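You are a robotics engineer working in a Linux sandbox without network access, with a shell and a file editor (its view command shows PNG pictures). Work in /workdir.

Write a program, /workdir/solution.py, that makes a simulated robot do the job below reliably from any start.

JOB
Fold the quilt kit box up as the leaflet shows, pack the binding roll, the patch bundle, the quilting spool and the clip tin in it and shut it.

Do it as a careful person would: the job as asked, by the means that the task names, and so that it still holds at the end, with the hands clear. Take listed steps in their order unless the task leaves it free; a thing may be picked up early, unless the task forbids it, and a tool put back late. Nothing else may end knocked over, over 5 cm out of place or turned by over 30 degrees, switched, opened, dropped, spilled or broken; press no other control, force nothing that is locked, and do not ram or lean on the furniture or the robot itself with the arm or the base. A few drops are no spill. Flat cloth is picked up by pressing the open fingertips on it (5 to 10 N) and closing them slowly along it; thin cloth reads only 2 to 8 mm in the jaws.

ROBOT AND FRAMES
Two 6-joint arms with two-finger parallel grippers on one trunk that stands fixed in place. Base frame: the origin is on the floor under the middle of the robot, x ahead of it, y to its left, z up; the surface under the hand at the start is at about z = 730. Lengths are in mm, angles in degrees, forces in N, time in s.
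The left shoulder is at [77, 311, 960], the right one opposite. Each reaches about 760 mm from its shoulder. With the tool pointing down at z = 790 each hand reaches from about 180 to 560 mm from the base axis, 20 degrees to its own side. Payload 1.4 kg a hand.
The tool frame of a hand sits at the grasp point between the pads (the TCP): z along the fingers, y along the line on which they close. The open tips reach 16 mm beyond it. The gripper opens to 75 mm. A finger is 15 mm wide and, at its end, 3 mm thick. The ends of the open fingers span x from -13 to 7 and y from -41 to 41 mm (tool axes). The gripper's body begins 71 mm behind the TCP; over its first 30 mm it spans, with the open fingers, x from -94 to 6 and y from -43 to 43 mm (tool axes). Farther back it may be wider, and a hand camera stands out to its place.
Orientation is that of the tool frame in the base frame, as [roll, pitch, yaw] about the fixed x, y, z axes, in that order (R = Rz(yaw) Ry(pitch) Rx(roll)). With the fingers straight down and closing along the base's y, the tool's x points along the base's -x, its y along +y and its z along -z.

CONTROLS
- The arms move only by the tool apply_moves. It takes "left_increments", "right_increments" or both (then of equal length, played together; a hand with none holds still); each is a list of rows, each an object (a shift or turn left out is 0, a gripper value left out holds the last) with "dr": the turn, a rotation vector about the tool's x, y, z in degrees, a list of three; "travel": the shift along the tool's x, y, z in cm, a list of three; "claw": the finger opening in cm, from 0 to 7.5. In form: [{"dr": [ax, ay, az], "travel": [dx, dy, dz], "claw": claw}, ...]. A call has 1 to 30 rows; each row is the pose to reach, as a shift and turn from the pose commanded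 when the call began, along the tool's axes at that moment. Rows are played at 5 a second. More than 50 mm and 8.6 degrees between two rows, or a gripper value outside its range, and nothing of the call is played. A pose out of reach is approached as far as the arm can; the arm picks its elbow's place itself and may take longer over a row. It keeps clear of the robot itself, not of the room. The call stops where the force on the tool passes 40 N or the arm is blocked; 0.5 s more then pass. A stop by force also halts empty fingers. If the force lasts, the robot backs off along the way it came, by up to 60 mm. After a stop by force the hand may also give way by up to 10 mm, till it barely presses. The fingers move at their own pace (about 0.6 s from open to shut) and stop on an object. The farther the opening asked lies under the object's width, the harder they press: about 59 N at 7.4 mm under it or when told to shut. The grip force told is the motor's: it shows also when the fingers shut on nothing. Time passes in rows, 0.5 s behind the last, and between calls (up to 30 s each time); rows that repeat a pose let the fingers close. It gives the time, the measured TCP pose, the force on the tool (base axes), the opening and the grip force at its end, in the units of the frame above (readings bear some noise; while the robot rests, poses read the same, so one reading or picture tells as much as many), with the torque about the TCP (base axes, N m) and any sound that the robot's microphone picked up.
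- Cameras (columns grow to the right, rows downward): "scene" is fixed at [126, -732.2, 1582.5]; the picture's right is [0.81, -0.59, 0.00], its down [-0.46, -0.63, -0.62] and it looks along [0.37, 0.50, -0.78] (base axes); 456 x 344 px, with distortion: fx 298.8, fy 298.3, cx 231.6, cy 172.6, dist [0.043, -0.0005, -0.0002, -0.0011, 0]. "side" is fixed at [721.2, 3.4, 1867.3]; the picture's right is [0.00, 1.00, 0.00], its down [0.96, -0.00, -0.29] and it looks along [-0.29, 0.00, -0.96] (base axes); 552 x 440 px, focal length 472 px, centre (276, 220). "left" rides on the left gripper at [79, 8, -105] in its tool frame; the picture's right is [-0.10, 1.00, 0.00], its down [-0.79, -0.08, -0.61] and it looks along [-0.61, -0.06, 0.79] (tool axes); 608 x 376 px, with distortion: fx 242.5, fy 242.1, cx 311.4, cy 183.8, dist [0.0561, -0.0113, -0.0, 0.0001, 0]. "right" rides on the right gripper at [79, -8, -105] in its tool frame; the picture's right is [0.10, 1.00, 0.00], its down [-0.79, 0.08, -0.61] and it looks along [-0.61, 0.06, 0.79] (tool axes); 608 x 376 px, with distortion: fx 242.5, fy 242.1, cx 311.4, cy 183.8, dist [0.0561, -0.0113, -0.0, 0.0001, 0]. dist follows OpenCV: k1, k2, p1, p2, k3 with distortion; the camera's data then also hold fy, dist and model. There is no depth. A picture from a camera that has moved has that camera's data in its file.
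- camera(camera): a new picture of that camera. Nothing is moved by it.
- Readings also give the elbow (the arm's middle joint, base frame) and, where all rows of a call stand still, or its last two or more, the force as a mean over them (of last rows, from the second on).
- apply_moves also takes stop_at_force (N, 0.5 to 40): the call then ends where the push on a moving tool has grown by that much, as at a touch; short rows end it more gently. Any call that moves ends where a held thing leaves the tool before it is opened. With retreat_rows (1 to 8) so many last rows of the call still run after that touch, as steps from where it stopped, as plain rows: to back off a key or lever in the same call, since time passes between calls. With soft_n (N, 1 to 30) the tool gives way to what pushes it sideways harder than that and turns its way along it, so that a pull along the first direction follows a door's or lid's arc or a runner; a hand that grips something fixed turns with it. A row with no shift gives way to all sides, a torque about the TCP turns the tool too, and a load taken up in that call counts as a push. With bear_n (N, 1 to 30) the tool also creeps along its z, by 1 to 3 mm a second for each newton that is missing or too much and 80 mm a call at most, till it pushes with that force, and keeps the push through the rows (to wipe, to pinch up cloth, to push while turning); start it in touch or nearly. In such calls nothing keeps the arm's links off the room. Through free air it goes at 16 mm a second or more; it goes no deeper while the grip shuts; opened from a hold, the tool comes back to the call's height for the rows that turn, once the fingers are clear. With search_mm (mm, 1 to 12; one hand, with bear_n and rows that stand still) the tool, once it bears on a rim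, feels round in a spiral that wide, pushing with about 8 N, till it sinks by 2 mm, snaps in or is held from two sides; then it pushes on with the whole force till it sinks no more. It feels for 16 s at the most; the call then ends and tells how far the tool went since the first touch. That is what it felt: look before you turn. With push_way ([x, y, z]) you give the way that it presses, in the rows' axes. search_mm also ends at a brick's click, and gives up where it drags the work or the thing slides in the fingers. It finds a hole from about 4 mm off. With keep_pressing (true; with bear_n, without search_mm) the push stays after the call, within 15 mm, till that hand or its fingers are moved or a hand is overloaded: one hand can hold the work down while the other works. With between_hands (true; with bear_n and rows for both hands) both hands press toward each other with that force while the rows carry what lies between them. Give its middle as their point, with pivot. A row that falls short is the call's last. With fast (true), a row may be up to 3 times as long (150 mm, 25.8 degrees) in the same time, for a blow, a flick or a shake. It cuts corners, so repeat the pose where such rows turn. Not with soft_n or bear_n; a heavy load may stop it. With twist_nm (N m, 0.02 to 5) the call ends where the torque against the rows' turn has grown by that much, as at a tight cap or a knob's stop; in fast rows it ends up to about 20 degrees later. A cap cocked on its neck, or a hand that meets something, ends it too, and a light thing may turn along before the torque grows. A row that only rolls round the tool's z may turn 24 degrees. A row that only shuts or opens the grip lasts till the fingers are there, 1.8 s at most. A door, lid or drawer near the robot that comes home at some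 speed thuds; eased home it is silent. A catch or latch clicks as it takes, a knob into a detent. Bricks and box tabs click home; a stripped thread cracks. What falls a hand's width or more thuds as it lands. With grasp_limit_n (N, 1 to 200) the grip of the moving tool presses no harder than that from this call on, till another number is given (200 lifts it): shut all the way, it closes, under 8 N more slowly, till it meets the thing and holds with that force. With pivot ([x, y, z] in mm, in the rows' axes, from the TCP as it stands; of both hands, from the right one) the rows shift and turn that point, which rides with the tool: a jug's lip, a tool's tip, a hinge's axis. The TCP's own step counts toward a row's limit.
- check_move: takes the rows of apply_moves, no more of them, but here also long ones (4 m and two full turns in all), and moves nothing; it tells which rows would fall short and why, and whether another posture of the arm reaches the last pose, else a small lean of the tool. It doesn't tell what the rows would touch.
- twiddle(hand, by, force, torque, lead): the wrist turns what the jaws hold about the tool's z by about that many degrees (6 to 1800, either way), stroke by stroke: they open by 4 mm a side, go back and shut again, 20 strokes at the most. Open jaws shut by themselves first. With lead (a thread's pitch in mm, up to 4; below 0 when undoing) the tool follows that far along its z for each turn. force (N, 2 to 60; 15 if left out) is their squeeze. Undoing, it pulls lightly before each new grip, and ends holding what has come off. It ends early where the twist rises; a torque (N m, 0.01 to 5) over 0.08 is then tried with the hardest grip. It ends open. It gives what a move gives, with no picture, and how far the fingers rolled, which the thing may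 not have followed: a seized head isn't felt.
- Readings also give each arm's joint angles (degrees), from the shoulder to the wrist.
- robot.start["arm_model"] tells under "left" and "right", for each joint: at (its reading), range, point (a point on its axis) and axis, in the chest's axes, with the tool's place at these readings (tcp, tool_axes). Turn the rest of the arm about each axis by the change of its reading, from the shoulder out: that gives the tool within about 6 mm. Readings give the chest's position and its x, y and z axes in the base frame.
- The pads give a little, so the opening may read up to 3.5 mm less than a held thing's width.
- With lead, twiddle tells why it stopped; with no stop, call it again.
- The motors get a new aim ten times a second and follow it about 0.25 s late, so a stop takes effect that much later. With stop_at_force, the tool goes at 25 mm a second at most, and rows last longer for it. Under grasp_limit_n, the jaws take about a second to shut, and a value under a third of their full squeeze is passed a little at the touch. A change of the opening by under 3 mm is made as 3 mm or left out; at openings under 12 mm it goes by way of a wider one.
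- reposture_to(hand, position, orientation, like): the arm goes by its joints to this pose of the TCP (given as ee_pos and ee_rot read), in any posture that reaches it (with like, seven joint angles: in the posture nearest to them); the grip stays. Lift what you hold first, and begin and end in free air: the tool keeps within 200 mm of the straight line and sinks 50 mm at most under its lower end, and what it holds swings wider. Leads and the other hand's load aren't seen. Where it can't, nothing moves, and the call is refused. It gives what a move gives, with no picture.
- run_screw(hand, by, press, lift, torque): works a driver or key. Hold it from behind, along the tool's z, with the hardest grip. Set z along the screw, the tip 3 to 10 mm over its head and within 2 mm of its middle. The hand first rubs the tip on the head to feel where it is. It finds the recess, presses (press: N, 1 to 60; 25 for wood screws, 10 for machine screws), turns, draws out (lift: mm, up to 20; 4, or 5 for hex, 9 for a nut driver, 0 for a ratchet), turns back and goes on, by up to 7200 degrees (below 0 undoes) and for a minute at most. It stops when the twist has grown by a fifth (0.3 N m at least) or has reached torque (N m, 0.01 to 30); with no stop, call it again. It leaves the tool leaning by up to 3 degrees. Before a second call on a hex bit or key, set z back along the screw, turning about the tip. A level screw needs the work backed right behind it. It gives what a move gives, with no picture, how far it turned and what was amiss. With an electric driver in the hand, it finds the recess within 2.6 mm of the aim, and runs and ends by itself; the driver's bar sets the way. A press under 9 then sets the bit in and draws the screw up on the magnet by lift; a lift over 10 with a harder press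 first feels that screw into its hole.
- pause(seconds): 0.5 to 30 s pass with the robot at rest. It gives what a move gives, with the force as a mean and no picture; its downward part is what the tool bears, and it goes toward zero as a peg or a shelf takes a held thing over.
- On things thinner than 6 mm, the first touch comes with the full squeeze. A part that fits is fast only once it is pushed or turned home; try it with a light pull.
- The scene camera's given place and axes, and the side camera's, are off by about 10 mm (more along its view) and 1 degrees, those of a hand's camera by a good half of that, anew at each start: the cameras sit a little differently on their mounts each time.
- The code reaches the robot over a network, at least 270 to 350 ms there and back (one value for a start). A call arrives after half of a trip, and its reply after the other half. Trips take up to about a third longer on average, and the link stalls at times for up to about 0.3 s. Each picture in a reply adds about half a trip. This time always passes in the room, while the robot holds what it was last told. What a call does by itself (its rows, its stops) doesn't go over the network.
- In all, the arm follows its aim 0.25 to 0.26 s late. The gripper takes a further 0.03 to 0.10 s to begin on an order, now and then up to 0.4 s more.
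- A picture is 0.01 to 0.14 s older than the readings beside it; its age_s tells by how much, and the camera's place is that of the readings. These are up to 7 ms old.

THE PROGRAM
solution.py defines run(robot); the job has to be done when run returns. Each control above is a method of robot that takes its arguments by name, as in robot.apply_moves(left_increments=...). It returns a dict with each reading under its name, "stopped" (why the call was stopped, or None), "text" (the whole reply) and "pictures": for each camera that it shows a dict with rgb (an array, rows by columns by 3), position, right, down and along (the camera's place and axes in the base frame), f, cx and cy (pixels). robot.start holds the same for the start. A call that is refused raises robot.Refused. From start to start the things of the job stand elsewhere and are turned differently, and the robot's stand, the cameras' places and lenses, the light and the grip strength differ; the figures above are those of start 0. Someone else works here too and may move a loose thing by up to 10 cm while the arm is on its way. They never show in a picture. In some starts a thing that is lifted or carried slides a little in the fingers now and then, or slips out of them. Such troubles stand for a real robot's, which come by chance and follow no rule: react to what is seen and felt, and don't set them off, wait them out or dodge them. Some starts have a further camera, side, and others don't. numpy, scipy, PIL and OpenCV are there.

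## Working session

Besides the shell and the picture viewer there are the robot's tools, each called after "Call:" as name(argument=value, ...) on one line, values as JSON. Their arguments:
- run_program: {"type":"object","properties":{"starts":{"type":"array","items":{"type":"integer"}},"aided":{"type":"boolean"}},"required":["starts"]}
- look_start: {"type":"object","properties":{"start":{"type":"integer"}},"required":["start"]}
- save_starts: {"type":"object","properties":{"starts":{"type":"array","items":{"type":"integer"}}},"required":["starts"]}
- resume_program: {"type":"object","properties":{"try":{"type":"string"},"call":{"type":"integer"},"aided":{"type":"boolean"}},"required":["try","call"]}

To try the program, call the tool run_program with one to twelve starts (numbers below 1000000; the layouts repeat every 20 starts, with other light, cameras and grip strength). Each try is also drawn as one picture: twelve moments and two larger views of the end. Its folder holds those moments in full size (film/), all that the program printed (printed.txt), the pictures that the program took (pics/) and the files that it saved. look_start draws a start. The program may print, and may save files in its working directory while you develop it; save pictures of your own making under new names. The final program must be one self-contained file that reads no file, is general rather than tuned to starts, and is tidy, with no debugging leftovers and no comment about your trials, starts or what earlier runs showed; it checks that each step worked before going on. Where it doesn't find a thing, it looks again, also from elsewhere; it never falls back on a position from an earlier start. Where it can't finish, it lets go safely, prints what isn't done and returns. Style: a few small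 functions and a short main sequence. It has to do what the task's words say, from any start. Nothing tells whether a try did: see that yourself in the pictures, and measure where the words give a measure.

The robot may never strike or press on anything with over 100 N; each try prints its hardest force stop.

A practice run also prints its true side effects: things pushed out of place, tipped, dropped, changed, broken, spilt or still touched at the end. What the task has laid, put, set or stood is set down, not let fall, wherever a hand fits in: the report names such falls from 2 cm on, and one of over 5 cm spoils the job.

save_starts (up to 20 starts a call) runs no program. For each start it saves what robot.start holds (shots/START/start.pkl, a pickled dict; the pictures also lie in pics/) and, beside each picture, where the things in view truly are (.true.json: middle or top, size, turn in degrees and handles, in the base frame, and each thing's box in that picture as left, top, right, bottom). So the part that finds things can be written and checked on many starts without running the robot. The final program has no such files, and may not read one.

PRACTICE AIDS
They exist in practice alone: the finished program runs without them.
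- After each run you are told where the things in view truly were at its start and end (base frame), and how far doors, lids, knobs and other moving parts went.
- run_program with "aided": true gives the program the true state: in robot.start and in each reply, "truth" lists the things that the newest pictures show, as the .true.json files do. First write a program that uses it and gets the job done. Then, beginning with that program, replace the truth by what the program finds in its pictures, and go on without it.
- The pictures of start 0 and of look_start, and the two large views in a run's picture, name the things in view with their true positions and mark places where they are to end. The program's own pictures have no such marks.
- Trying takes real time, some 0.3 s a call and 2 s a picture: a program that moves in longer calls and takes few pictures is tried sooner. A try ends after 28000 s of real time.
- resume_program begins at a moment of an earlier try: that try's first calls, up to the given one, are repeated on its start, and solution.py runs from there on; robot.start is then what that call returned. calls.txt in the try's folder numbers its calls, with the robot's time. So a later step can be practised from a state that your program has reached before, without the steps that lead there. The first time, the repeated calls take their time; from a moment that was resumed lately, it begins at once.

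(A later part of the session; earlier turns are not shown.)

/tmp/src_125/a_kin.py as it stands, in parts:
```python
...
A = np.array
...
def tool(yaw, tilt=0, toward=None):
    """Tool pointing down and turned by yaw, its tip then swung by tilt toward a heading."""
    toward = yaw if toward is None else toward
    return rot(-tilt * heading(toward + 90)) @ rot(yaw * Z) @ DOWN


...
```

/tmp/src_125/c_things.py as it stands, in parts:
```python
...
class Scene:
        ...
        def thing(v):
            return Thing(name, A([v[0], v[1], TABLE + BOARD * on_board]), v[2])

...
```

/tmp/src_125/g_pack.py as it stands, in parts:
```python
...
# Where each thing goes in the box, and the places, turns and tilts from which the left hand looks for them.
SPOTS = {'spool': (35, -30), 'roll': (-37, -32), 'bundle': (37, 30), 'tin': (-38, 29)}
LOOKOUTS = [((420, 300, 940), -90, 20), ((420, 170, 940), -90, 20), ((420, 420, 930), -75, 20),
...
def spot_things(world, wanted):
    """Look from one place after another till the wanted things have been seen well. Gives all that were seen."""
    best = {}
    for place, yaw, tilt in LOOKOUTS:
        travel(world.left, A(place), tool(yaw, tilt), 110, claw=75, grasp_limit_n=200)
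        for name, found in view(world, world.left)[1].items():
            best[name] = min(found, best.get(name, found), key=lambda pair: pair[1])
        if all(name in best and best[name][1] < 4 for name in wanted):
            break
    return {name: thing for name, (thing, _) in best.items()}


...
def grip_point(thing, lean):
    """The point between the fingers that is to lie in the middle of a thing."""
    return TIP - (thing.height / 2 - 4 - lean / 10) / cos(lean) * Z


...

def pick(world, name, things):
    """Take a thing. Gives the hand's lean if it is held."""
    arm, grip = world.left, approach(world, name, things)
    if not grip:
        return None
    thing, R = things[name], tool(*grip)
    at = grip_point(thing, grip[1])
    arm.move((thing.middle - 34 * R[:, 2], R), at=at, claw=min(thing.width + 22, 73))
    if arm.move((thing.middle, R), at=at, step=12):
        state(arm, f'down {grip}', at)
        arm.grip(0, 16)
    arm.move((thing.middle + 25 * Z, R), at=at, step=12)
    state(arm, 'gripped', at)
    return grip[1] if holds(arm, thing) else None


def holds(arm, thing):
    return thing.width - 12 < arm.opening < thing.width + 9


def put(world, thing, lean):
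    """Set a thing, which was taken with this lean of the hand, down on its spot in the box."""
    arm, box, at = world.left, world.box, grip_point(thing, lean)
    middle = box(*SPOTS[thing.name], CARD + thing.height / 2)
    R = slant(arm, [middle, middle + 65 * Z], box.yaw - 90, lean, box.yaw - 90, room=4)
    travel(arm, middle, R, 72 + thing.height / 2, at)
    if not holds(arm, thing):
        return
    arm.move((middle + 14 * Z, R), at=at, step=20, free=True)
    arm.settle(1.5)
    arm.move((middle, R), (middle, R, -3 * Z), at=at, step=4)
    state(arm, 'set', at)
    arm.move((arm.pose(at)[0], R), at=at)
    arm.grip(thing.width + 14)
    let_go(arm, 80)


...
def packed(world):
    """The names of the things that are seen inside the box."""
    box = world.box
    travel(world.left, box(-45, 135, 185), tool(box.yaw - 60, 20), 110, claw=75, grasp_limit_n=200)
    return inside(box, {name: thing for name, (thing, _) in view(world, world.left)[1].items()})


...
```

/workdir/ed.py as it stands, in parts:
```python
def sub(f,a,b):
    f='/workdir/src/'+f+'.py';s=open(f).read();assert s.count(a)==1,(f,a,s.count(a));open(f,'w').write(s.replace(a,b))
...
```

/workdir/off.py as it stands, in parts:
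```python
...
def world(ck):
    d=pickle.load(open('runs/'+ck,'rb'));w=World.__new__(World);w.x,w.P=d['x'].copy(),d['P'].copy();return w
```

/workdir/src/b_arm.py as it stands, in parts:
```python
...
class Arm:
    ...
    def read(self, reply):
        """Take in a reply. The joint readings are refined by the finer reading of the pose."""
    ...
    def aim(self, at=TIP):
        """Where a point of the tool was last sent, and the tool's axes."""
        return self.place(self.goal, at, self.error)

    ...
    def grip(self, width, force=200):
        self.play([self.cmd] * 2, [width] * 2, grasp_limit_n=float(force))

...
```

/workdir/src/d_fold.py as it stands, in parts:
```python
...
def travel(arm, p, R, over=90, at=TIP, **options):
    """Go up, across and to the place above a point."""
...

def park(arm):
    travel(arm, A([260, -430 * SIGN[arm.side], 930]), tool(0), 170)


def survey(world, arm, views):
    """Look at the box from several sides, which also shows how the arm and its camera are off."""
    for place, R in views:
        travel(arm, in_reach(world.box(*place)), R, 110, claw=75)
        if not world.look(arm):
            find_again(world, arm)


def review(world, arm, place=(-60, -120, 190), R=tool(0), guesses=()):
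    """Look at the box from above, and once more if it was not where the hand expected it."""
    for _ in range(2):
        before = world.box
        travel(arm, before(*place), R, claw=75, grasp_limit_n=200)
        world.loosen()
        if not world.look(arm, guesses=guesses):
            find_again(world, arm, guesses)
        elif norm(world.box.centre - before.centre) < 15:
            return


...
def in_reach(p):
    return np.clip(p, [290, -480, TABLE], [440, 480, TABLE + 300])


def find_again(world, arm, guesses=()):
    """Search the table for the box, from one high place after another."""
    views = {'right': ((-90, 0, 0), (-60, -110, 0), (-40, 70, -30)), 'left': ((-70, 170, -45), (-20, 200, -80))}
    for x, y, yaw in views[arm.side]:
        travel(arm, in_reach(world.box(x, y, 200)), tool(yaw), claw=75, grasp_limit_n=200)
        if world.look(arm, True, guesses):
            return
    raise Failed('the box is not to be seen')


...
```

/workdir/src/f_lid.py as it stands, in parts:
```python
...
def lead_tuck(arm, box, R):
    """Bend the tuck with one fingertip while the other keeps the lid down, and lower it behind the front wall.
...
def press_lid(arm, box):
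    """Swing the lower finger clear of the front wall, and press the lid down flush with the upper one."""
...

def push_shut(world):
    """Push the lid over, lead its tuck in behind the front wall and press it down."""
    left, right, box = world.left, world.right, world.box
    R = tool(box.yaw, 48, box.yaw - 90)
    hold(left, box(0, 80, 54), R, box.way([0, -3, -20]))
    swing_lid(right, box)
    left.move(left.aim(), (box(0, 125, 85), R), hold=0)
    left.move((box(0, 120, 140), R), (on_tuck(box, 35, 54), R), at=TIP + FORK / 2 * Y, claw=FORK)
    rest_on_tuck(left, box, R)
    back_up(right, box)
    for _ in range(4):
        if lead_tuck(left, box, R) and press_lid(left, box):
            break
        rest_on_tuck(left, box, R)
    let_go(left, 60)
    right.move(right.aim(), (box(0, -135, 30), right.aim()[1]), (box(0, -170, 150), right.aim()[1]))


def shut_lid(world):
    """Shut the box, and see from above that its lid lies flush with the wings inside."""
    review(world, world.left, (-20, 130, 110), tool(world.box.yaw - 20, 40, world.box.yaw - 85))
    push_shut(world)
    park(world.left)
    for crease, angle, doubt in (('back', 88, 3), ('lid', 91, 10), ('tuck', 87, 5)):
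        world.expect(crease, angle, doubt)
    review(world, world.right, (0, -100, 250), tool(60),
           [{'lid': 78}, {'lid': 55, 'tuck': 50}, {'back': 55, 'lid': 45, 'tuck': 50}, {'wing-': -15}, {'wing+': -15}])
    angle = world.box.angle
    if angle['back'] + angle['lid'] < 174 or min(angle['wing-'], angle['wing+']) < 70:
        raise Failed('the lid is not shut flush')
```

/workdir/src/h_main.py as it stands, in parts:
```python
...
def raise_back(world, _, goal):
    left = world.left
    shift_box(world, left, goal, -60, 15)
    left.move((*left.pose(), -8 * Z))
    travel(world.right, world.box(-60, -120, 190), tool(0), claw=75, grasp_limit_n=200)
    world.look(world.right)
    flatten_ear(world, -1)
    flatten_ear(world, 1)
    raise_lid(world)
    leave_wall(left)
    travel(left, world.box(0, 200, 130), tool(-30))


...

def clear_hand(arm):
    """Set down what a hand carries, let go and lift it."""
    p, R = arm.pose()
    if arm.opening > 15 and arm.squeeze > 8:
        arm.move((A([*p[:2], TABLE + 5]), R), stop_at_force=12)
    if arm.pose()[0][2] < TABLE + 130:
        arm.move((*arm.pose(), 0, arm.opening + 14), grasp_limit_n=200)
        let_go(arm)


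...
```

View /workdir/m.png

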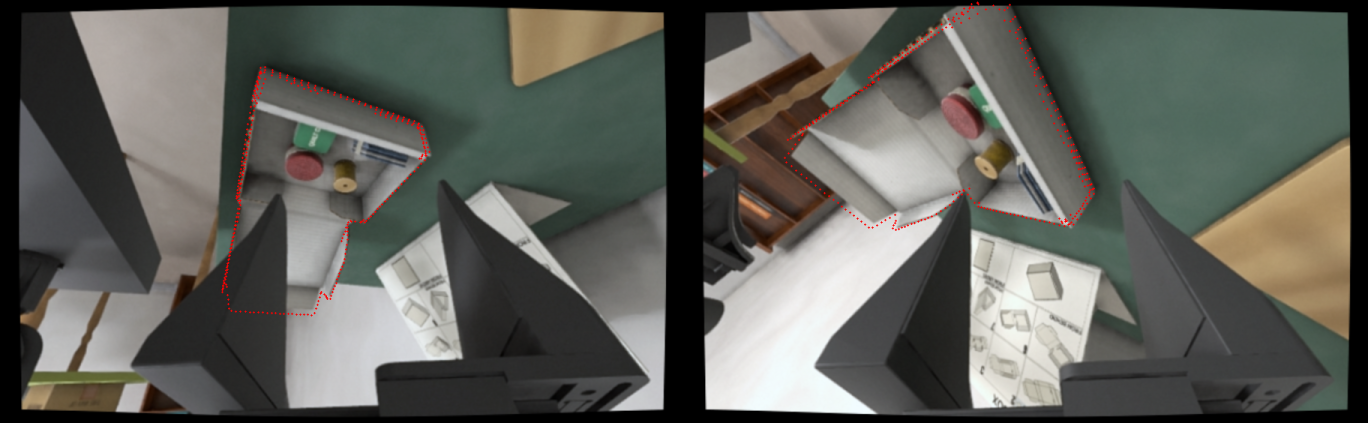

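```bash
cd /workdir && cat > t3.py <<'E'
from ed import *
sub('d_fold','''def park(arm):''','''def carries(arm):
    return arm.opening > 15 and arm.squeeze > 8


def hover(arm, p, R, over=90):
    """Travel to a place to look from, with the fingers wide open unless they carry a thing."""
    travel(arm, p, R, over, **({} if carries(arm) else {'claw': 75, 'grasp_limit_n': 200}))


def park(arm):''')
sub('d_fold',"travel(arm, before(*place), R, claw=75, grasp_limit_n=200)","hover(arm, before(*place), R)")
sub('d_fold',"travel(arm, in_reach(world.box(x, y, 200)), tool(yaw), claw=75, grasp_limit_n=200)","hover(arm, in_reach(world.box(x, y, 200)), tool(yaw))")
sub('d_fold',"travel(arm, in_reach(world.box(*place)), R, 110, claw=75)","hover(arm, in_reach(world.box(*place)), R, 110)")
s=open('src/g_pack.py').read().replace("travel(world.left, A(place), tool(yaw, tilt), 110, claw=75, grasp_limit_n=200)","hover(world.left, A(place), tool(yaw, tilt), 110)");open('src/g_pack.py','w').write(s)
sub('g_pack',"travel(world.left, box(-45, 135, 185), tool(box.yaw - 60, 20), 110, claw=75, grasp_limit_n=200)","hover(world.left, box(-45, 135, 185), tool(box.yaw - 60, 20), 110)")
sub('h_main',"travel(world.right, world.box(-60, -120, 190), tool(0), claw=75, grasp_limit_n=200)","hover(world.right, world.box(-60, -120, 190), tool(0))")
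sub('h_main',"if arm.opening > 15 and arm.squeeze > 8:","if carries(arm):")
sub('g_pack','''    arm, box, at = world.left, world.box, grip_point(thing, lean)
    middle =''','''    arm, at = world.left, grip_point(thing, lean)
    review(world, arm, (-10, 130, 150), tool(world.box.yaw - 85, 20))
    box = world.box
    middle =''')
sub('g_pack',"""    return grip[1] if holds(arm, thing) else None
""","""    if holds(arm, thing):
        return grip[1]
    clear_hand(arm)
    return None
""")
sub('g_pack',"{'spool': (35, -30), 'roll': (-37, -32), 'bundle': (37, 30), 'tin': (-38, 29)}","{'spool': (35, -35), 'roll': (-37, -36), 'bundle': (37, 24), 'tin': (-38, 26)}")
# clear_hand moves in front of its first use
s=open('src/h_main.py').read();a=s.index('def clear_hand');b=s.index('STEPS =');f=s[a:b];open('src/h_main.py','w').write(s[:a]+s[b:])
sub('g_pack',"def pick(world",f+"def pick(world")
sub('f_lid','''    """Push the lid over, lead its tuck in behind the front wall and press it down."""''','''    """Push the lid over, lead its tuck in behind the front wall and press it. True if it is felt to go down."""''')
sub('f_lid',"""        if lead_tuck(left, box, R) and press_lid(left, box):
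            break
""","""        down = lead_tuck(left, box, R) and press_lid(left, box)
        if down:
            break
""")
sub('f_lid',"(box(0, -170, 150), right.aim()[1]))\n","(box(0, -170, 150), right.aim()[1]))\n    return down\n")
sub('f_lid',"    push_shut(world)\n    park","    least = 174 if push_shut(world) else 178\n    park")
sub('f_lid',"angle['lid'] < 174 or","angle['lid'] < least or")
E
python3 t3.py; grep -h "gripped l" runs/12*/out.txt | grep -o "w [0-9.]* g [0-9]*" | awk '{print $4}' | sort -n | uniq -c | tr '\n' ' '; echo 'def main(w): steps(w)' | ./mk.sh
```

```text
      2 11       1 12       2 13       5 14      14 15       7 16       2 17 
```

Call:
run_program(starts=[2001,2006,2010,2003,2008,2009,2011,2012,2014,2015], aided=true)

```text
start 2001: the program ran to its end; ended at 1767 s after 903 calls; force stops 3, the hardest at 48 N; side effects: none; picture: runs/128_start2001/film.png
truly, at the start (base frame, mm): quilt kit box middle [365.0, -74.0, 731.0], turned -171.0 degrees; binding roll middle [280.0, 193.0, 753.0], turned -12.0 degrees; quilt kit box inside top [365.0, -75.0, 733.0], turned -171.0 degrees; patch bundle middle [368.0, 301.0, 749.0], turned -8.0 degrees; quilting spool middle [356.0, 205.0, 755.0], turned -12.0 degrees; clip tin middle [295.0, 294.0, 747.0], turned -15.0 degrees; quilt kit box right side middle [248.0, -93.0, 731.0], turned to 0.0 degrees (shut 90.0, open 0.0); quilt kit box right front ear middle [230.0, 15.0, 731.0], turned to -0.0 degrees (shut 90.0, open 0.0); parts board middle [324.0, 247.0, 734.0], turned -12.0 degrees; quilt kit box front wall middle [347.0, 34.0, 731.0], turned to -0.0 degrees (shut 90.0, open 0.0); quilt kit box wall top middle [342.0, 62.0, 731.0], turned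 to -0.0 degrees (shut 90.0, open 0.0); quilt kit box inner wall middle [338.0, 90.0, 731.0], turned to -0.0 degrees (shut 90.0, open 0.0); quilt kit box right back ear middle [266.0, -200.0, 731.0], turned to 0.0 degrees (shut 90.0, open 0.0); quilt kit box back wall middle [383.0, -181.0, 731.0], turned to -0.0 degrees (shut 90.0, open 0.0); quilt kit box left side middle [482.0, -54.0, 731.0], turned to 0.0 degrees (shut 90.0, open 0.0); quilt kit box left front ear middle [464.0, 54.0, 731.0], turned to -0.0 degrees (shut 90.0, open 0.0)
truly, at the end (base frame, mm): quilt kit box middle [363.0, -117.0, 731.0], turned 178.0 degrees; binding roll middle [324.0, -159.0, 748.0], turned -37.0 degrees; quilt kit box inside top [363.0, -119.0, 733.0], turned 178.0 degrees; patch bundle middle [401.0, -94.0, 744.0], turned -92.0 degrees; quilting spool middle [399.0, -158.0, 750.0], turned -53.0 degrees; clip tin middle [324.0, -92.0, 742.0], turned -4.0 degrees; quilt kit box lid middle [363.0, -124.0, 780.0], turned to 93.7 degrees (shut 90.0, open 0.0); quilt kit box back wall middle [360.0, -203.0, 757.0], turned to 87.6 degrees (shut 90.0, open 0.0); quilt kit box left back ear middle [426.0, -200.0, 756.0], turned to 90.0 degrees (shut 90.0, open 0.0); quilt kit box right back ear middle [295.0, -196.0, 757.0], turned to 89.9 degrees (shut 90.0, open 0.0); quilt kit box left lid wing middle [452.0, -124.0, 760.0], turned to 90.0 degrees (shut 90.0, open 0.0); quilt kit box right lid wing middle [274.0, -119.0, 760.0], turned to 89.2 degrees (shut 90.0, open 0.0); quilt kit box left side middle [456.0, -120.0, 757.0], turned to 90.3 degrees (shut 90.0, open 0.0); quilt kit box right side middle [269.0, -115.0, 757.0], turned to 89.9 degrees (shut 90.0, open 0.0);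 quilt kit box wall top middle [365.0, -36.0, 782.0], turned to 82.3 degrees (shut 90.0, open 0.0); parts board middle [324.0, 247.0, 734.0], turned -12.0 degrees
truly, parts that move: quilt kit box right side turns from 90 (shut) to 0 (open) degrees: 0 at the start, 0 to 149.1 on the way, 89.9 at the end; quilt kit box right front ear turns from 90 (shut) to 0 (open) degrees: -0 at the start, -32.2 to 170.7 on the way, 89.6 at the end; quilt kit box front wall turns from 90 (shut) to 0 (open) degrees: -0 at the start, -0.1 to 90.6 on the way, 89.5 at the end; quilt kit box wall top turns from 90 (shut) to 0 (open) degrees: -0 at the start, -0.2 to 89.7 on the way, 82.3 at the end; quilt kit box inner wall turns from 90 (shut) to 0 (open) degrees: -0 at the start, -0 to 135.5 on the way, 96.8 at the end; quilt kit box right back ear turns from 90 (shut) to 0 (open) degrees: 0 at the start, -32.7 to 171.3 on the way, 89.9 at the end; quilt kit box back wall turns from 90 (shut) to 0 (open) degrees: -0 at the start, -0.5 to 90.5 on the way, 87.6 at the end; quilt kit box left side turns from 90 (shut) to 0 (open) degrees: 0 at the start, 0 to 151.1 on the way, 90.3 at the end

start 2006: the program ran to its end; ended at 1426 s after 748 calls; force stops 0; side effects: none; picture: runs/128_start2006/film.png
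truly, at the start (base frame, mm): quilt kit box middle [449.0, -127.0, 731.0], turned 148.0 degrees; binding roll middle [439.0, 269.0, 753.0], turned 160.0 degrees; quilt kit box inside top [448.0, -129.0, 733.0], turned 148.0 degrees; patch bundle middle [336.0, 175.0, 749.0], turned 164.0 degrees; quilting spool middle [362.0, 269.0, 755.0], turned 160.0 degrees; clip tin middle [409.0, 171.0, 747.0], turned 157.0 degrees; parts board middle [387.0, 222.0, 734.0], turned 160.0 degrees; quilt kit box right side middle [348.0, -64.0, 731.0], turned to 0.0 degrees (shut 90.0, open 0.0); quilt kit box right back ear middle [291.0, -156.0, 731.0], turned to 0.0 degrees (shut 90.0, open 0.0); quilt kit box right front ear middle [407.0, 29.0, 731.0], turned to -0.0 degrees (shut 90.0, open 0.0); quilt kit box right lid wing middle [241.0, -252.0, 731.0], turned to 0.0 degrees (shut 90.0, open 0.0); quilt kit box back wall middle [390.0, -220.0, 731.0], turned to -0.0 degrees (shut 90.0, open 0.0); quilt kit box front wall middle [507.0, -35.0, 731.0], turned to -0.0 degrees (shut 90.0, open 0.0); quilt kit box wall top middle [522.0, -11.0, 731.0], turned to -0.0 degrees (shut 90.0, open 0.0); quilt kit box lid middle [335.0, -308.0, 731.0], turned to 0.0 degrees (shut 90.0, open 0.0); quilt kit box inner wall middle [537.0, 13.0, 731.0], turned to -0.0 degrees (shut 90.0, open 0.0)
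truly, at the end (base frame, mm): quilt kit box middle [388.0, -118.0, 731.0], turned 177.0 degrees; binding roll middle [350.0, -157.0, 748.0], turned 128.0 degrees; quilt kit box inside top [388.0, -119.0, 733.0], turned 177.0 degrees; patch bundle middle [421.0, -95.0, 744.0], turned 177.0 degrees; quilting spool middle [405.0, -160.0, 750.0], turned 120.0 degrees; clip tin middle [351.0, -96.0, 742.0], turned 177.0 degrees; quilt kit box lid middle [388.0, -125.0, 781.0], turned to 92.8 degrees (shut 90.0, open 0.0); quilt kit box back wall middle [384.0, -203.0, 757.0], turned to 87.5 degrees (shut 90.0, open 0.0); quilt kit box right back ear middle [319.0, -195.0, 756.0], turned to 89.7 degrees (shut 90.0, open 0.0); quilt kit box left back ear middle [449.0, -202.0, 756.0], turned to 89.8 degrees (shut 90.0, open 0.0); quilt kit box right lid wing middle [299.0, -117.0, 762.0], turned to 89.6 degrees (shut 90.0, open 0.0); quilt kit box left lid wing middle [477.0, -126.0, 762.0], turned to 89.3 degrees (shut 90.0, open 0.0); quilt kit box left side middle [481.0, -122.0, 757.0], turned to 91.0 degrees (shut 90.0, open 0.0); quilt kit box right side middle [295.0, -113.0, 757.0], turned to 90.1 degrees (shut 90.0, open 0.0); quilt kit box wall top middle [392.0, -37.0, 782.0], turned to 82.3 degrees (shut 90.0, open 0.0); quilt kit box lid flap middle [392.0, -45.0, 760.0], turned to 86.9 degrees (shut 90.0, open 0.0)
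truly, parts that move: quilt kit box right side turns from 90 (shut) to 0 (open) degrees: 0 at the start, 0 to 148.8 on the way, 90.1 at the end; quilt kit box right back ear turns from 90 (shut) to 0 (open) degrees: 0 at the start, -31.2 to 172 on the way, 89.7 at the end; quilt kit box right front ear turns from 90 (shut) to 0 (open) degrees: -0 at the start, -30.7 to 166.6 on the way, 89.6 at the end; quilt kit box right lid wing turns from 90 (shut) to 0 (open) degrees: 0 at the start, 0 to 150.2 on the way, 89.6 at the end; quilt kit box back wall turns from 90 (shut) to 0 (open) degrees: -0 at the start, -0.9 to 90.5 on the way, 87.5 at the end; quilt kit box front wall turns from 90 (shut) to 0 (open) degrees: -0 at the start, -0.1 to 90.6 on the way, 89.5 at the end; quilt kit box wall top turns from 90 (shut) to 0 (open) degrees: -0 at the start, -0.2 to 89.1 on the way, 82.3 at the end; quilt kit box lid turns from 90 (shut) to 0 (open) degrees: 0 at the start, -1.9 to 92.8 on the way, 92.8 at the end

start 2010: the program ran to its end; ended at 1527 s after 766 calls; force stops 0; side effects: none; picture: runs/128_start2010/film.png
truly, at the start (base frame, mm): quilt kit box middle [486.0, -195.0, 731.0], turned -180.0 degrees; binding roll middle [595.0, 198.0, 753.0], turned 142.0 degrees; quilt kit box inside top [486.0, -196.0, 733.0], turned -180.0 degrees; patch bundle middle [468.0, 139.0, 749.0], turned 146.0 degrees; quilting spool middle [522.0, 220.0, 755.0], turned 142.0 degrees; clip tin middle [537.0, 113.0, 747.0], turned 139.0 degrees; quilt kit box right front ear middle [367.0, -85.0, 731.0], turned to -0.0 degrees (shut 90.0, open 0.0); quilt kit box right side middle [367.0, -195.0, 731.0], turned to 0.0 degrees (shut 90.0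, open 0.0); parts board middle [532.0, 168.0, 734.0], turned 142.0 degrees; quilt kit box front wall middle [486.0, -85.0, 731.0], turned to -0.0 degrees (shut 90.0, open 0.0); quilt kit box wall top middle [486.0, -57.0, 731.0], turned to -0.0 degrees (shut 90.0, open 0.0); quilt kit box inner wall middle [485.0, -29.0, 731.0], turned to -0.0 degrees (shut 90.0, open 0.0); quilt kit box right back ear middle [368.0, -304.0, 731.0], turned to 0.0 degrees (shut 90.0, open 0.0); quilt kit box back wall middle [486.0, -304.0, 731.0], turned to -0.0 degrees (shut 90.0, open 0.0); quilt kit box left front ear middle [604.0, -84.0, 731.0], turned to -0.0 degrees (shut 90.0, open 0.0); quilt kit box left side middle [605.0, -194.0, 731.0], turned to 0.0 degrees (shut 90.0, open 0.0)
truly, at the end (base frame, mm): quilt kit box middle [372.0, -118.0, 731.0], turned 179.0 degrees; binding roll middle [336.0, -155.0, 748.0], turned 101.0 degrees; quilt kit box inside top [372.0, -120.0, 733.0], turned 179.0 degrees; patch bundle middle [414.0, -94.0, 744.0], turned 89.0 degrees; quilting spool middle [410.0, -154.0, 750.0], turned 114.0 degrees; clip tin middle [334.0, -94.0, 742.0], turned -1.0 degrees; quilt kit box lid middle [372.0, -125.0, 780.0], turned to 93.2 degrees (shut 90.0, open 0.0); quilt kit box back wall middle [370.0, -203.0, 757.0], turned to 87.6 degrees (shut 90.0, open 0.0); quilt kit box right back ear middle [305.0, -197.0, 757.0], turned to 90.0 degrees (shut 90.0, open 0.0); quilt kit box left back ear middle [436.0, -200.0, 756.0], turned to 90.1 degrees (shut 90.0, open 0.0); quilt kit box right lid wing middle [283.0, -120.0, 761.0], turned to 89.7 degrees (shut 90.0, open 0.0); quilt kit box left lid wing middle [461.0, -124.0, 761.0], turned to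 89.4 degrees (shut 90.0, open 0.0); quilt kit box right side middle [279.0, -116.0, 757.0], turned to 89.5 degrees (shut 90.0, open 0.0); quilt kit box left side middle [466.0, -120.0, 757.0], turned to 90.3 degrees (shut 90.0, open 0.0); quilt kit box wall top middle [374.0, -37.0, 782.0], turned to 82.5 degrees (shut 90.0, open 0.0); quilt kit box lid flap middle [374.0, -45.0, 759.0], turned to 86.5 degrees (shut 90.0, open 0.0)
truly, parts that move: quilt kit box right front ear turns from 90 (shut) to 0 (open) degrees: -0 at the start, -34.8 to 171.6 on the way, 89.6 at the end; quilt kit box right side turns from 90 (shut) to 0 (open) degrees: 0 at the start, 0 to 149.7 on the way, 89.5 at the end; quilt kit box front wall turns from 90 (shut) to 0 (open) degrees: -0 at the start, -0.1 to 90.6 on the way, 89.5 at the end; quilt kit box wall top turns from 90 (shut) to 0 (open) degrees: -0 at the start, -0.3 to 89.7 on the way, 82.5 at the end; quilt kit box inner wall turns from 90 (shut) to 0 (open) degrees: -0 at the start, -0 to 128.3 on the way, 96.6 at the end; quilt kit box right back ear turns from 90 (shut) to 0 (open) degrees: 0 at the start, -35.3 to 172 on the way, 90 at the end; quilt kit box back wall turns from 90 (shut) to 0 (open) degrees: -0 at the start, -0.4 to 90.6 on the way, 87.6 at the end; quilt kit box left front ear turns from 90 (shut) to 0 (open) degrees: -0 at the start, -40 to 172 on the way, 89.6 at the end

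start 2003: the program ran to its end; ended at 1467 s after 743 calls; force stops 0; side effects: none; picture: runs/128_start2003/film.png
truly, at the start (base frame, mm): quilt kit box middle [393.0, -210.0, 731.0], turned 141.0 degrees; binding roll middle [478.0, 269.0, 753.0], turned -133.0 degrees; quilt kit box inside top [392.0, -211.0, 733.0], turned 141.0 degrees; patch bundle middle [526.0, 138.0, 749.0], turned -129.0 degrees; quilting spool middle [449.0, 198.0, 755.0], turned -133.0 degrees; clip tin middle [557.0, 204.0, 747.0], turned -136.0 degrees; quilt kit box right side middle [301.0, -135.0, 731.0], turned to 0.0 degrees (shut 90.0, open 0.0); quilt kit box right front ear middle [371.0, -50.0, 731.0], turned to -0.0 degrees (shut 90.0, open 0.0); quilt kit box right back ear middle [232.0, -220.0, 731.0], turned to 0.0 degrees (shut 90.0, open 0.0); quilt kit box front wall middle [462.0, -125.0, 731.0], turned to -0.0 degrees (shut 90.0, open 0.0); quilt kit box wall top middle [480.0, -103.0, 731.0], turned to -0.0 degrees (shut 90.0, open 0.0); quilt kit box back wall middle [324.0, -295.0, 731.0], turned to -0.0 degrees (shut 90.0, open 0.0); quilt kit box inner wall middle [497.0, -82.0, 731.0], turned to -0.0 degrees (shut 90.0, open 0.0); quilt kit box right lid wing middle [172.0, -310.0, 731.0], turned to 0.0 degrees (shut 90.0, open 0.0); quilt kit box left side middle [485.0, -285.0, 731.0], turned to 0.0 degrees (shut 90.0, open 0.0); quilt kit box left front ear middle [554.0, -200.0, 731.0], turned to -0.0 degrees (shut 90.0, open 0.0)
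truly, at the end (base frame, mm): quilt kit box middle [358.0, -129.0, 731.0], turned 179.0 degrees; binding roll middle [321.0, -165.0, 748.0], turned -165.0 degrees; quilt kit box inside top [358.0, -130.0, 733.0], turned 179.0 degrees; patch bundle middle [394.0, -103.0, 744.0], turned 89.0 degrees; quilting spool middle [394.0, -167.0, 750.0], turned -148.0 degrees; clip tin middle [321.0, -101.0, 742.0], turned 179.0 degrees; quilt kit box lid middle [358.0, -136.0, 780.0], turned to 93.3 degrees (shut 90.0, open 0.0); quilt kit box back wall middle [356.0, -214.0, 757.0], turned to 87.5 degrees (shut 90.0, open 0.0); quilt kit box left back ear middle [422.0, -211.0, 756.0], turned to 89.9 degrees (shut 90.0, open 0.0); quilt kit box right back ear middle [291.0, -208.0, 757.0], turned to 89.7 degrees (shut 90.0, open 0.0); quilt kit box left lid wing middle [447.0, -135.0, 761.0], turned to 89.6 degrees (shut 90.0, open 0.0); quilt kit box right lid wing middle [269.0, -131.0, 761.0], turned to 89.2 degrees (shut 90.0, open 0.0); quilt kit box left side middle [451.0, -131.0, 757.0], turned to 90.7 degrees (shut 90.0, open 0.0); quilt kit box right side middle [264.0, -127.0, 757.0], turned to 89.6 degrees (shut 90.0, open 0.0); quilt kit box wall top middle [360.0, -48.0, 782.0], turned to 82.2 degrees (shut 90.0, open 0.0); quilt kit box lid flap middle [360.0, -56.0, 758.0], turned to 86.4 degrees (shut 90.0, open 0.0)
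truly, parts that move: quilt kit box right side turns from 90 (shut) to 0 (open) degrees: 0 at the start, 0 to 149.9 on the way, 89.6 at the end; quilt kit box right front ear turns from 90 (shut) to 0 (open) degrees: -0 at the start, -35.7 to 172 on the way, 89.6 at the end; quilt kit box right back ear turns from 90 (shut) to 0 (open) degrees: 0 at the start, -36.2 to 168.9 on the way, 89.7 at the end; quilt kit box front wall turns from 90 (shut) to 0 (open) degrees: -0 at the start, -0.1 to 90.6 on the way, 89.5 at the end; quilt kit box wall top turns from 90 (shut) to 0 (open) degrees: -0 at the start, -0.3 to 89.9 on the way, 82.2 at the end; quilt kit box back wall turns from 90 (shut) to 0 (open) degrees: -0 at the start, -1.2 to 90.5 on the way, 87.5 at the end; quilt kit box inner wall turns from 90 (shut) to 0 (open) degrees: -0 at the start, -0 to 128.5 on the way, 96.9 at the end; quilt kit box right lid wing turns from 90 (shut) to 0 (open) degrees: 0 at the start, 0 to 150.4 on the way, 89.2 at the end

start 2008: the program ran to its end; ended at 1578 s after 792 calls; force stops 0; side effects: none; picture: runs/128_start2008/film.png
truly, at the start (base frame, mm): quilt kit box middle [470.0, -59.0, 731.0], turned 167.0 degrees; binding roll middle [412.0, 268.0, 753.0], turned -42.0 degrees; quilt kit box inside top [469.0, -61.0, 733.0], turned 167.0 degrees; patch bundle middle [542.0, 319.0, 749.0], turned -38.0 degrees; quilting spool middle [484.0, 241.0, 755.0], turned -42.0 degrees; clip tin middle [475.0, 349.0, 747.0], turned -45.0 degrees; quilt kit box right side middle [354.0, -33.0, 731.0], turned to 0.0 degrees (shut 90.0, open 0.0); quilt kit box right front ear middle [379.0, 74.0, 731.0], turned to -0.0 degrees (shut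 90.0, open 0.0); quilt kit box right back ear middle [330.0, -139.0, 731.0], turned to 0.0 degrees (shut 90.0, open 0.0); quilt kit box front wall middle [494.0, 47.0, 731.0], turned to -0.0 degrees (shut 90.0, open 0.0); quilt kit box back wall middle [445.0, -166.0, 731.0], turned to -0.0 degrees (shut 90.0, open 0.0); quilt kit box right lid wing middle [315.0, -246.0, 731.0], turned to 0.0 degrees (shut 90.0, open 0.0); quilt kit box wall top middle [501.0, 75.0, 731.0], turned to -0.0 degrees (shut 90.0, open 0.0); quilt kit box inner wall middle [507.0, 102.0, 731.0], turned to -0.0 degrees (shut 90.0, open 0.0); quilt kit box lid middle [422.0, -267.0, 731.0], turned to 0.0 degrees (shut 90.0, open 0.0); quilt kit box left side middle [585.0, -86.0, 731.0], turned to 0.0 degrees (shut 90.0, open 0.0)
truly, at the end (base frame, mm): quilt kit box middle [365.0, -114.0, 731.0], turned 179.0 degrees; binding roll middle [325.0, -150.0, 748.0], turned -76.0 degrees; quilt kit box inside top [365.0, -116.0, 733.0], turned 179.0 degrees; patch bundle middle [406.0, -87.0, 744.0], turned -91.0 degrees; quilting spool middle [398.0, -150.0, 750.0], turned -71.0 degrees; clip tin middle [327.0, -90.0, 742.0], turned 178.0 degrees; quilt kit box lid middle [365.0, -121.0, 780.0], turned to 93.7 degrees (shut 90.0, open 0.0); quilt kit box back wall middle [363.0, -199.0, 757.0], turned to 87.6 degrees (shut 90.0, open 0.0); quilt kit box right back ear middle [297.0, -193.0, 757.0], turned to 89.8 degrees (shut 90.0, open 0.0); quilt kit box left back ear middle [428.0, -197.0, 756.0], turned to 90.1 degrees (shut 90.0, open 0.0); quilt kit box right lid wing middle [276.0, -116.0, 760.0], turned to 89.8 degrees (shut 90.0, open 0.0); quilt kit box left lid wing middle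 [454.0, -121.0, 760.0], turned to 89.4 degrees (shut 90.0, open 0.0); quilt kit box right side middle [271.0, -112.0, 757.0], turned to 89.6 degrees (shut 90.0, open 0.0); quilt kit box left side middle [458.0, -117.0, 757.0], turned to 91.1 degrees (shut 90.0, open 0.0); quilt kit box wall top middle [367.0, -33.0, 782.0], turned to 82.8 degrees (shut 90.0, open 0.0); quilt kit box lid flap middle [367.0, -42.0, 757.0], turned to 86.1 degrees (shut 90.0, open 0.0)
truly, parts that move: quilt kit box right side turns from 90 (shut) to 0 (open) degrees: 0 at the start, 0 to 150.2 on the way, 89.6 at the end; quilt kit box right front ear turns from 90 (shut) to 0 (open) degrees: -0 at the start, -37.1 to 168.2 on the way, 89.6 at the end; quilt kit box right back ear turns from 90 (shut) to 0 (open) degrees: 0 at the start, -37.6 to 171 on the way, 89.8 at the end; quilt kit box front wall turns from 90 (shut) to 0 (open) degrees: -0 at the start, -0.1 to 90.6 on the way, 89.5 at the end; quilt kit box back wall turns from 90 (shut) to 0 (open) degrees: -0 at the start, -0.6 to 90.5 on the way, 87.6 at the end; quilt kit box right lid wing turns from 90 (shut) to 0 (open) degrees: 0 at the start, 0 to 151 on the way, 89.8 at the end; quilt kit box wall top turns from 90 (shut) to 0 (open) degrees: -0 at the start, -0.3 to 89.8 on the way, 82.8 at the end; quilt kit box inner wall turns from 90 (shut) to 0 (open) degrees: -0 at the start, -0 to 127.4 on the way, 96.3 at the end

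start 2009: the program ran to its end; ended at 1543 s after 798 calls; force stops 0; side effects: none; picture: runs/128_start2009/film.png
truly, at the start (base frame, mm): quilt kit box middle [476.0, -263.0, 731.0], turned -172.0 degrees; binding roll middle [383.0, 93.0, 753.0], turned -38.0 degrees; quilt kit box inside top [476.0, -265.0, 733.0], turned -172.0 degrees; patch bundle middle [510.0, 150.0, 749.0], turned -34.0 degrees; quilting spool middle [456.0, 69.0, 755.0], turned -38.0 degrees; clip tin middle [441.0, 177.0, 747.0], turned -41.0 degrees; quilt kit box right front ear middle [343.0, -171.0, 731.0], turned to -0.0 degrees (shut 90.0, open 0.0); quilt kit box right side middle [358.0, -280.0, 731.0], turned to 0.0 degrees (shut 90.0, open 0.0); quilt kit box front wall middle [460.0, -155.0, 731.0], turned to -0.0 degrees (shut 90.0, open 0.0); quilt kit box wall top middle [456.0, -127.0, 731.0], turned to -0.0 degrees (shut 90.0, open 0.0); quilt kit box inner wall middle [452.0, -99.0, 731.0], turned to -0.0 degrees (shut 90.0, open 0.0); quilt kit box right back ear middle [374.0, -387.0, 731.0], turned to 0.0 degrees (shut 90.0, open 0.0); quilt kit box left front ear middle [578.0, -137.0, 731.0], turned to -0.0 degrees (shut 90.0, open 0.0); quilt kit box back wall middle [491.0, -371.0, 731.0], turned to -0.0 degrees (shut 90.0, open 0.0); quilt kit box left side middle [593.0, -246.0, 731.0], turned to 0.0 degrees (shut 90.0, open 0.0); quilt kit box left back ear middle [609.0, -354.0, 731.0], turned to 0.0 degrees (shut 90.0, open 0.0)
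truly, at the end (base frame, mm): quilt kit box middle [368.0, -106.0, 731.0], turned 177.0 degrees; binding roll middle [327.0, -143.0, 748.0], turned -70.0 degrees; quilt kit box inside top [368.0, -107.0, 733.0], turned 177.0 degrees; patch bundle middle [405.0, -76.0, 744.0], turned -92.0 degrees; quilting spool middle [405.0, -143.0, 750.0], turned -60.0 degrees; clip tin middle [328.0, -77.0, 742.0], turned 178.0 degrees; quilt kit box lid flap middle [365.0, -159.0, 933.0], turned to 44.7 degrees (shut 90.0, open 0.0); quilt kit box lid middle [364.0, -199.0, 847.0], turned to 54.3 degrees (shut 90.0, open 0.0); quilt kit box left lid wing middle [454.0, -183.0, 845.0], turned to 88.9 degrees (shut 90.0, open 0.0); quilt kit box right lid wing middle [275.0, -175.0, 845.0], turned to 88.4 degrees (shut 90.0, open 0.0); quilt kit box back wall middle [363.0, -205.0, 751.0], turned to 51.8 degrees (shut 90.0, open 0.0); quilt kit box left back ear middle [430.0, -189.0, 757.0], turned to 89.6 degrees (shut 90.0, open 0.0); quilt kit box right back ear middle [299.0, -183.0, 757.0], turned to 90.5 degrees (shut 90.0, open 0.0); quilt kit box left side middle [461.0, -110.0, 757.0], turned to 89.5 degrees (shut 90.0, open 0.0); quilt kit box right side middle [274.0, -101.0, 757.0], turned to 89.8 degrees (shut 90.0, open 0.0); quilt kit box wall top middle [371.0, -25.0, 782.0], turned to 86.3 degrees (shut 90.0, open 0.0)
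truly, parts that move: quilt kit box right front ear turns from 90 (shut) to 0 (open) degrees: -0 at the start, -31.8 to 169.7 on the way, 89.6 at the end; quilt kit box right side turns from 90 (shut) to 0 (open) degrees: 0 at the start, 0 to 149 on the way, 89.8 at the end; quilt kit box front wall turns from 90 (shut) to 0 (open) degrees: -0 at the start, -0.1 to 90.6 on the way, 89.4 at the end; quilt kit box wall top turns from 90 (shut) to 0 (open) degrees: -0 at the start, -0.3 to 89.9 on the way, 86.3 at the end; quilt kit box inner wall turns from 90 (shut) to 0 (open) degrees: -0 at the start, -0 to 129.4 on the way, 92.8 at the end; quilt kit box right back ear turns from 90 (shut) to 0 (open) degrees: 0 at the start, -32.3 to 172 on the way, 90.5 at the end; quilt kit box left front ear turns from 90 (shut) to 0 (open) degrees: -0 at the start, -41.5 to 172 on the way, 89.6 at the end; quilt kit box back wall turns from 90 (shut) to 0 (open) degrees: -0 at the start, -0.6 to 90.6 on the way, 51.8 at the end
FAILED the lid is not shut flush

start 2011: the program ran to its end; ended at 1589 s after 796 calls; force stops 1, the hardest at 40 N; side effects: none; picture: runs/128_start2011/film.png
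truly, at the start (base frame, mm): quilt kit box middle [354.0, -296.0, 731.0], turned -174.0 degrees; binding roll middle [389.0, 32.0, 753.0], turned 100.0 degrees; quilt kit box inside top [354.0, -298.0, 733.0], turned -174.0 degrees; patch bundle middle [256.0, 74.0, 749.0], turned 104.0 degrees; quilting spool middle [350.0, 99.0, 755.0], turned 100.0 degrees; clip tin middle [290.0, 9.0, 747.0], turned 97.0 degrees; quilt kit box front wall middle [342.0, -187.0, 731.0], turned to -0.0 degrees (shut 90.0, open 0.0); quilt kit box right side middle [235.0, -308.0, 731.0], turned to 0.0 degrees (shut 90.0, open 0.0); quilt kit box right front ear middle [224.0, -198.0, 731.0], turned to -0.0 degrees (shut 90.0, open 0.0); quilt kit box wall top middle [340.0, -159.0, 731.0], turned to -0.0 degrees (shut 90.0, open 0.0); quilt kit box inner wall middle [337.0, -131.0, 731.0], turned to -0.0 degrees (shut 90.0, open 0.0); quilt kit box back wall middle [365.0, -405.0, 731.0], turned to -0.0 degrees (shut 90.0, open 0.0); quilt kit box left side middle [472.0, -284.0, 731.0], turned to 0.0 degrees (shut 90.0, open 0.0); quilt kit box left front ear middle [460.0, -174.0, 731.0], turned to -0.0 degrees (shut 90.0, open 0.0); quilt kit box right back ear middle [247.0, -416.0, 731.0], turned to 0.0 degrees (shut 90.0, open 0.0); quilt kit box left back ear middle [482.0, -392.0, 731.0], turned to 0.0 degrees (shut 90.0, open 0.0)
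truly, at the end (base frame, mm): quilt kit box middle [372.0, -138.0, 732.0], turned 180.0 degrees; binding roll middle [389.0, 32.0, 753.0], turned 100.0 degrees; quilt kit box inside top [372.0, -140.0, 733.0], turned 180.0 degrees; patch bundle middle [256.0, 74.0, 749.0], turned 104.0 degrees; quilting spool middle [350.0, 99.0, 755.0], turned 100.0 degrees; clip tin middle [290.0, 9.0, 747.0], turned 97.0 degrees; quilt kit box wall top middle [372.0, -57.0, 782.0], turned to 75.9 degrees (shut 90.0, open 0.0); parts board middle [323.0, 53.0, 734.0], turned 100.0 degrees; quilt kit box front wall middle [372.0, -54.0, 757.0], turned to 89.6 degrees (shut 90.0, open 0.0); quilt kit box inner wall middle [372.0, -61.0, 759.0], turned to 103.1 degrees (shut 90.0, open 0.0); quilt kit box right front ear middle [308.0, -57.0, 756.0], turned to 89.6 degrees (shut 90.0, open 0.0); quilt kit box left front ear middle [437.0, -57.0, 756.0], turned to 89.6 degrees (shut 90.0, open 0.0); quilt kit box lid flap middle [371.0, -396.0, 853.0], turned to 45.6 degrees (shut 90.0, open 0.0); quilt kit box left lid wing middle [460.0, -324.0, 799.0], turned to 90.7 degrees (shut 90.0, open 0.0); quilt kit box right lid wing middle [282.0, -323.0, 799.0], turned to 87.7 degrees (shut 90.0, open 0.0); quilt kit box lid middle [371.0, -333.0, 782.0], turned to 40.3 degrees (shut 90.0, open 0.0)
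truly, parts that move: quilt kit box front wall turns from 90 (shut) to 0 (open) degrees: -0 at the start, -0.1 to 90.6 on the way, 89.6 at the end; quilt kit box right side turns from 90 (shut) to 0 (open) degrees: 0 at the start, 0 to 149.5 on the way, 90.4 at the end; quilt kit box right front ear turns from 90 (shut) to 0 (open) degrees: -0 at the start, -34 to 171.9 on the way, 89.6 at the end; quilt kit box wall top turns from 90 (shut) to 0 (open) degrees: -0 at the start, -0.4 to 89.7 on the way, 75.9 at the end; quilt kit box inner wall turns from 90 (shut) to 0 (open) degrees: -0 at the start, -0 to 128.6 on the way, 103.1 at the end; quilt kit box back wall turns from 90 (shut) to 0 (open) degrees: -0 at the start, -1.3 to 0.4 on the way, -0 at the end; quilt kit box left side turns from 90 (shut) to 0 (open) degrees: 0 at the start, 0 to 151.4 on the way, 90.7 at the end; quilt kit box left front ear turns from 90 (shut) to 0 (open) degrees: -0 at the start, -41.8 to 172 on the way, 89.6 at the end
FAILED it does not stay folded at back

start 2012: the program ran to its end; ended at 1659 s after 849 calls; force stops 1, the hardest at 40 N; side effects: none; picture: runs/128_start2012/film.png
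truly, at the start (base frame, mm): quilt kit box middle [396.0, -286.0, 731.0], turned -174.0 degrees; binding roll middle [380.0, 186.0, 753.0], turned -142.0 degrees; quilt kit box inside top [397.0, -288.0, 733.0], turned -174.0 degrees; patch bundle middle [406.0, 49.0, 749.0], turned -138.0 degrees; quilting spool middle [340.0, 121.0, 755.0], turned -142.0 degrees; clip tin middle [447.0, 109.0, 747.0], turned -145.0 degrees; parts board middle [393.0, 118.0, 734.0], turned -142.0 degrees; quilt kit box right front ear middle [267.0, -189.0, 731.0], turned to -0.0 degrees (shut 90.0, open 0.0); quilt kit box inner wall middle [379.0, -121.0, 731.0], turned to -0.0 degrees (shut 90.0, open 0.0); quilt kit box wall top middle [382.0, -149.0, 731.0], turned to -0.0 degrees (shut 90.0, open 0.0); quilt kit box front wall middle [385.0, -177.0, 731.0], turned to -0.0 degrees (shut 90.0, open 0.0); quilt kit box right side middle [278.0, -298.0, 731.0], turned to 0.0 degrees (shut 90.0, open 0.0); quilt kit box left front ear middle [503.0, -164.0, 731.0], turned to -0.0 degrees (shut 90.0, open 0.0); quilt kit box right back ear middle [290.0, -406.0, 731.0], turned to 0.0 degrees (shut 90.0, open 0.0); quilt kit box left side middle [514.0, -274.0, 731.0], turned to 0.0 degrees (shut 90.0, open 0.0); quilt kit box back wall middle [408.0, -395.0, 731.0], turned to -0.0 degrees (shut 90.0, open 0.0)
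truly, at the end (base frame, mm): quilt kit box middle [363.0, -113.0, 732.0], turned -178.0 degrees; binding roll middle [379.0, 197.0, 753.0], turned -142.0 degrees; quilt kit box inside top [363.0, -114.0, 733.0], turned -178.0 degrees; patch bundle middle [404.0, 60.0, 749.0], turned -138.0 degrees; quilting spool middle [338.0, 132.0, 755.0], turned -142.0 degrees; clip tin middle [446.0, 120.0, 747.0], turned -145.0 degrees; parts board middle [391.0, 129.0, 734.0], turned -142.0 degrees; quilt kit box wall top middle [361.0, -31.0, 782.0], turned to 77.1 degrees (shut 90.0, open 0.0); quilt kit box front wall middle [361.0, -28.0, 757.0], turned to 89.6 degrees (shut 90.0, open 0.0); quilt kit box lid flap middle [370.0, -366.0, 857.0], turned to 45.8 degrees (shut 90.0, open 0.0); quilt kit box inner wall middle [361.0, -35.0, 758.0], turned to 101.9 degrees (shut 90.0, open 0.0); quilt kit box left front ear middle [425.0, -30.0, 756.0], turned to 89.6 degrees (shut 90.0, open 0.0); quilt kit box right front ear middle [297.0, -33.0, 756.0], turned to 89.6 degrees (shut 90.0, open 0.0); quilt kit box lid middle [368.0, -306.0, 784.0], turned to 42.7 degrees (shut 90.0, open 0.0); quilt kit box right lid wing middle [278.0, -298.0, 801.0], turned to 87.3 degrees (shut 90.0, open 0.0); quilt kit box left lid wing middle [457.0, -293.0, 801.0], turned to 88.7 degrees (shut 90.0, open 0.0)
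truly, parts that move: quilt kit box right front ear turns from 90 (shut) to 0 (open) degrees: -0 at the start, -36 to 164.4 on the way, 89.6 at the end; quilt kit box inner wall turns from 90 (shut) to 0 (open) degrees: -0 at the start, -0 to 127.3 on the way, 101.9 at the end; quilt kit box wall top turns from 90 (shut) to 0 (open) degrees: -0 at the start, -0.2 to 89.9 on the way, 77.1 at the end; quilt kit box front wall turns from 90 (shut) to 0 (open) degrees: -0 at the start, -0.2 to 90.7 on the way, 89.6 at the end; quilt kit box right side turns from 90 (shut) to 0 (open) degrees: 0 at the start, 0 to 150 on the way, 91 at the end; quilt kit box left front ear turns from 90 (shut) to 0 (open) degrees: -0 at the start, -43.3 to 168 on the way, 89.6 at the end; quilt kit box right back ear turns from 90 (shut) to 0 (open) degrees: 0 at the start, -36.5 to 37.9 on the way, 27.8 at the end; quilt kit box left side turns from 90 (shut) to 0 (open) degrees: 0 at the start, 0 to 151.8 on the way, 90.9 at the end
FAILED it does not stay folded at back

start 2014: the program ran to its end; ended at 1564 s after 811 calls; force stops 2, the hardest at 40 N; side effects: none; picture: runs/128_start2014/film.png
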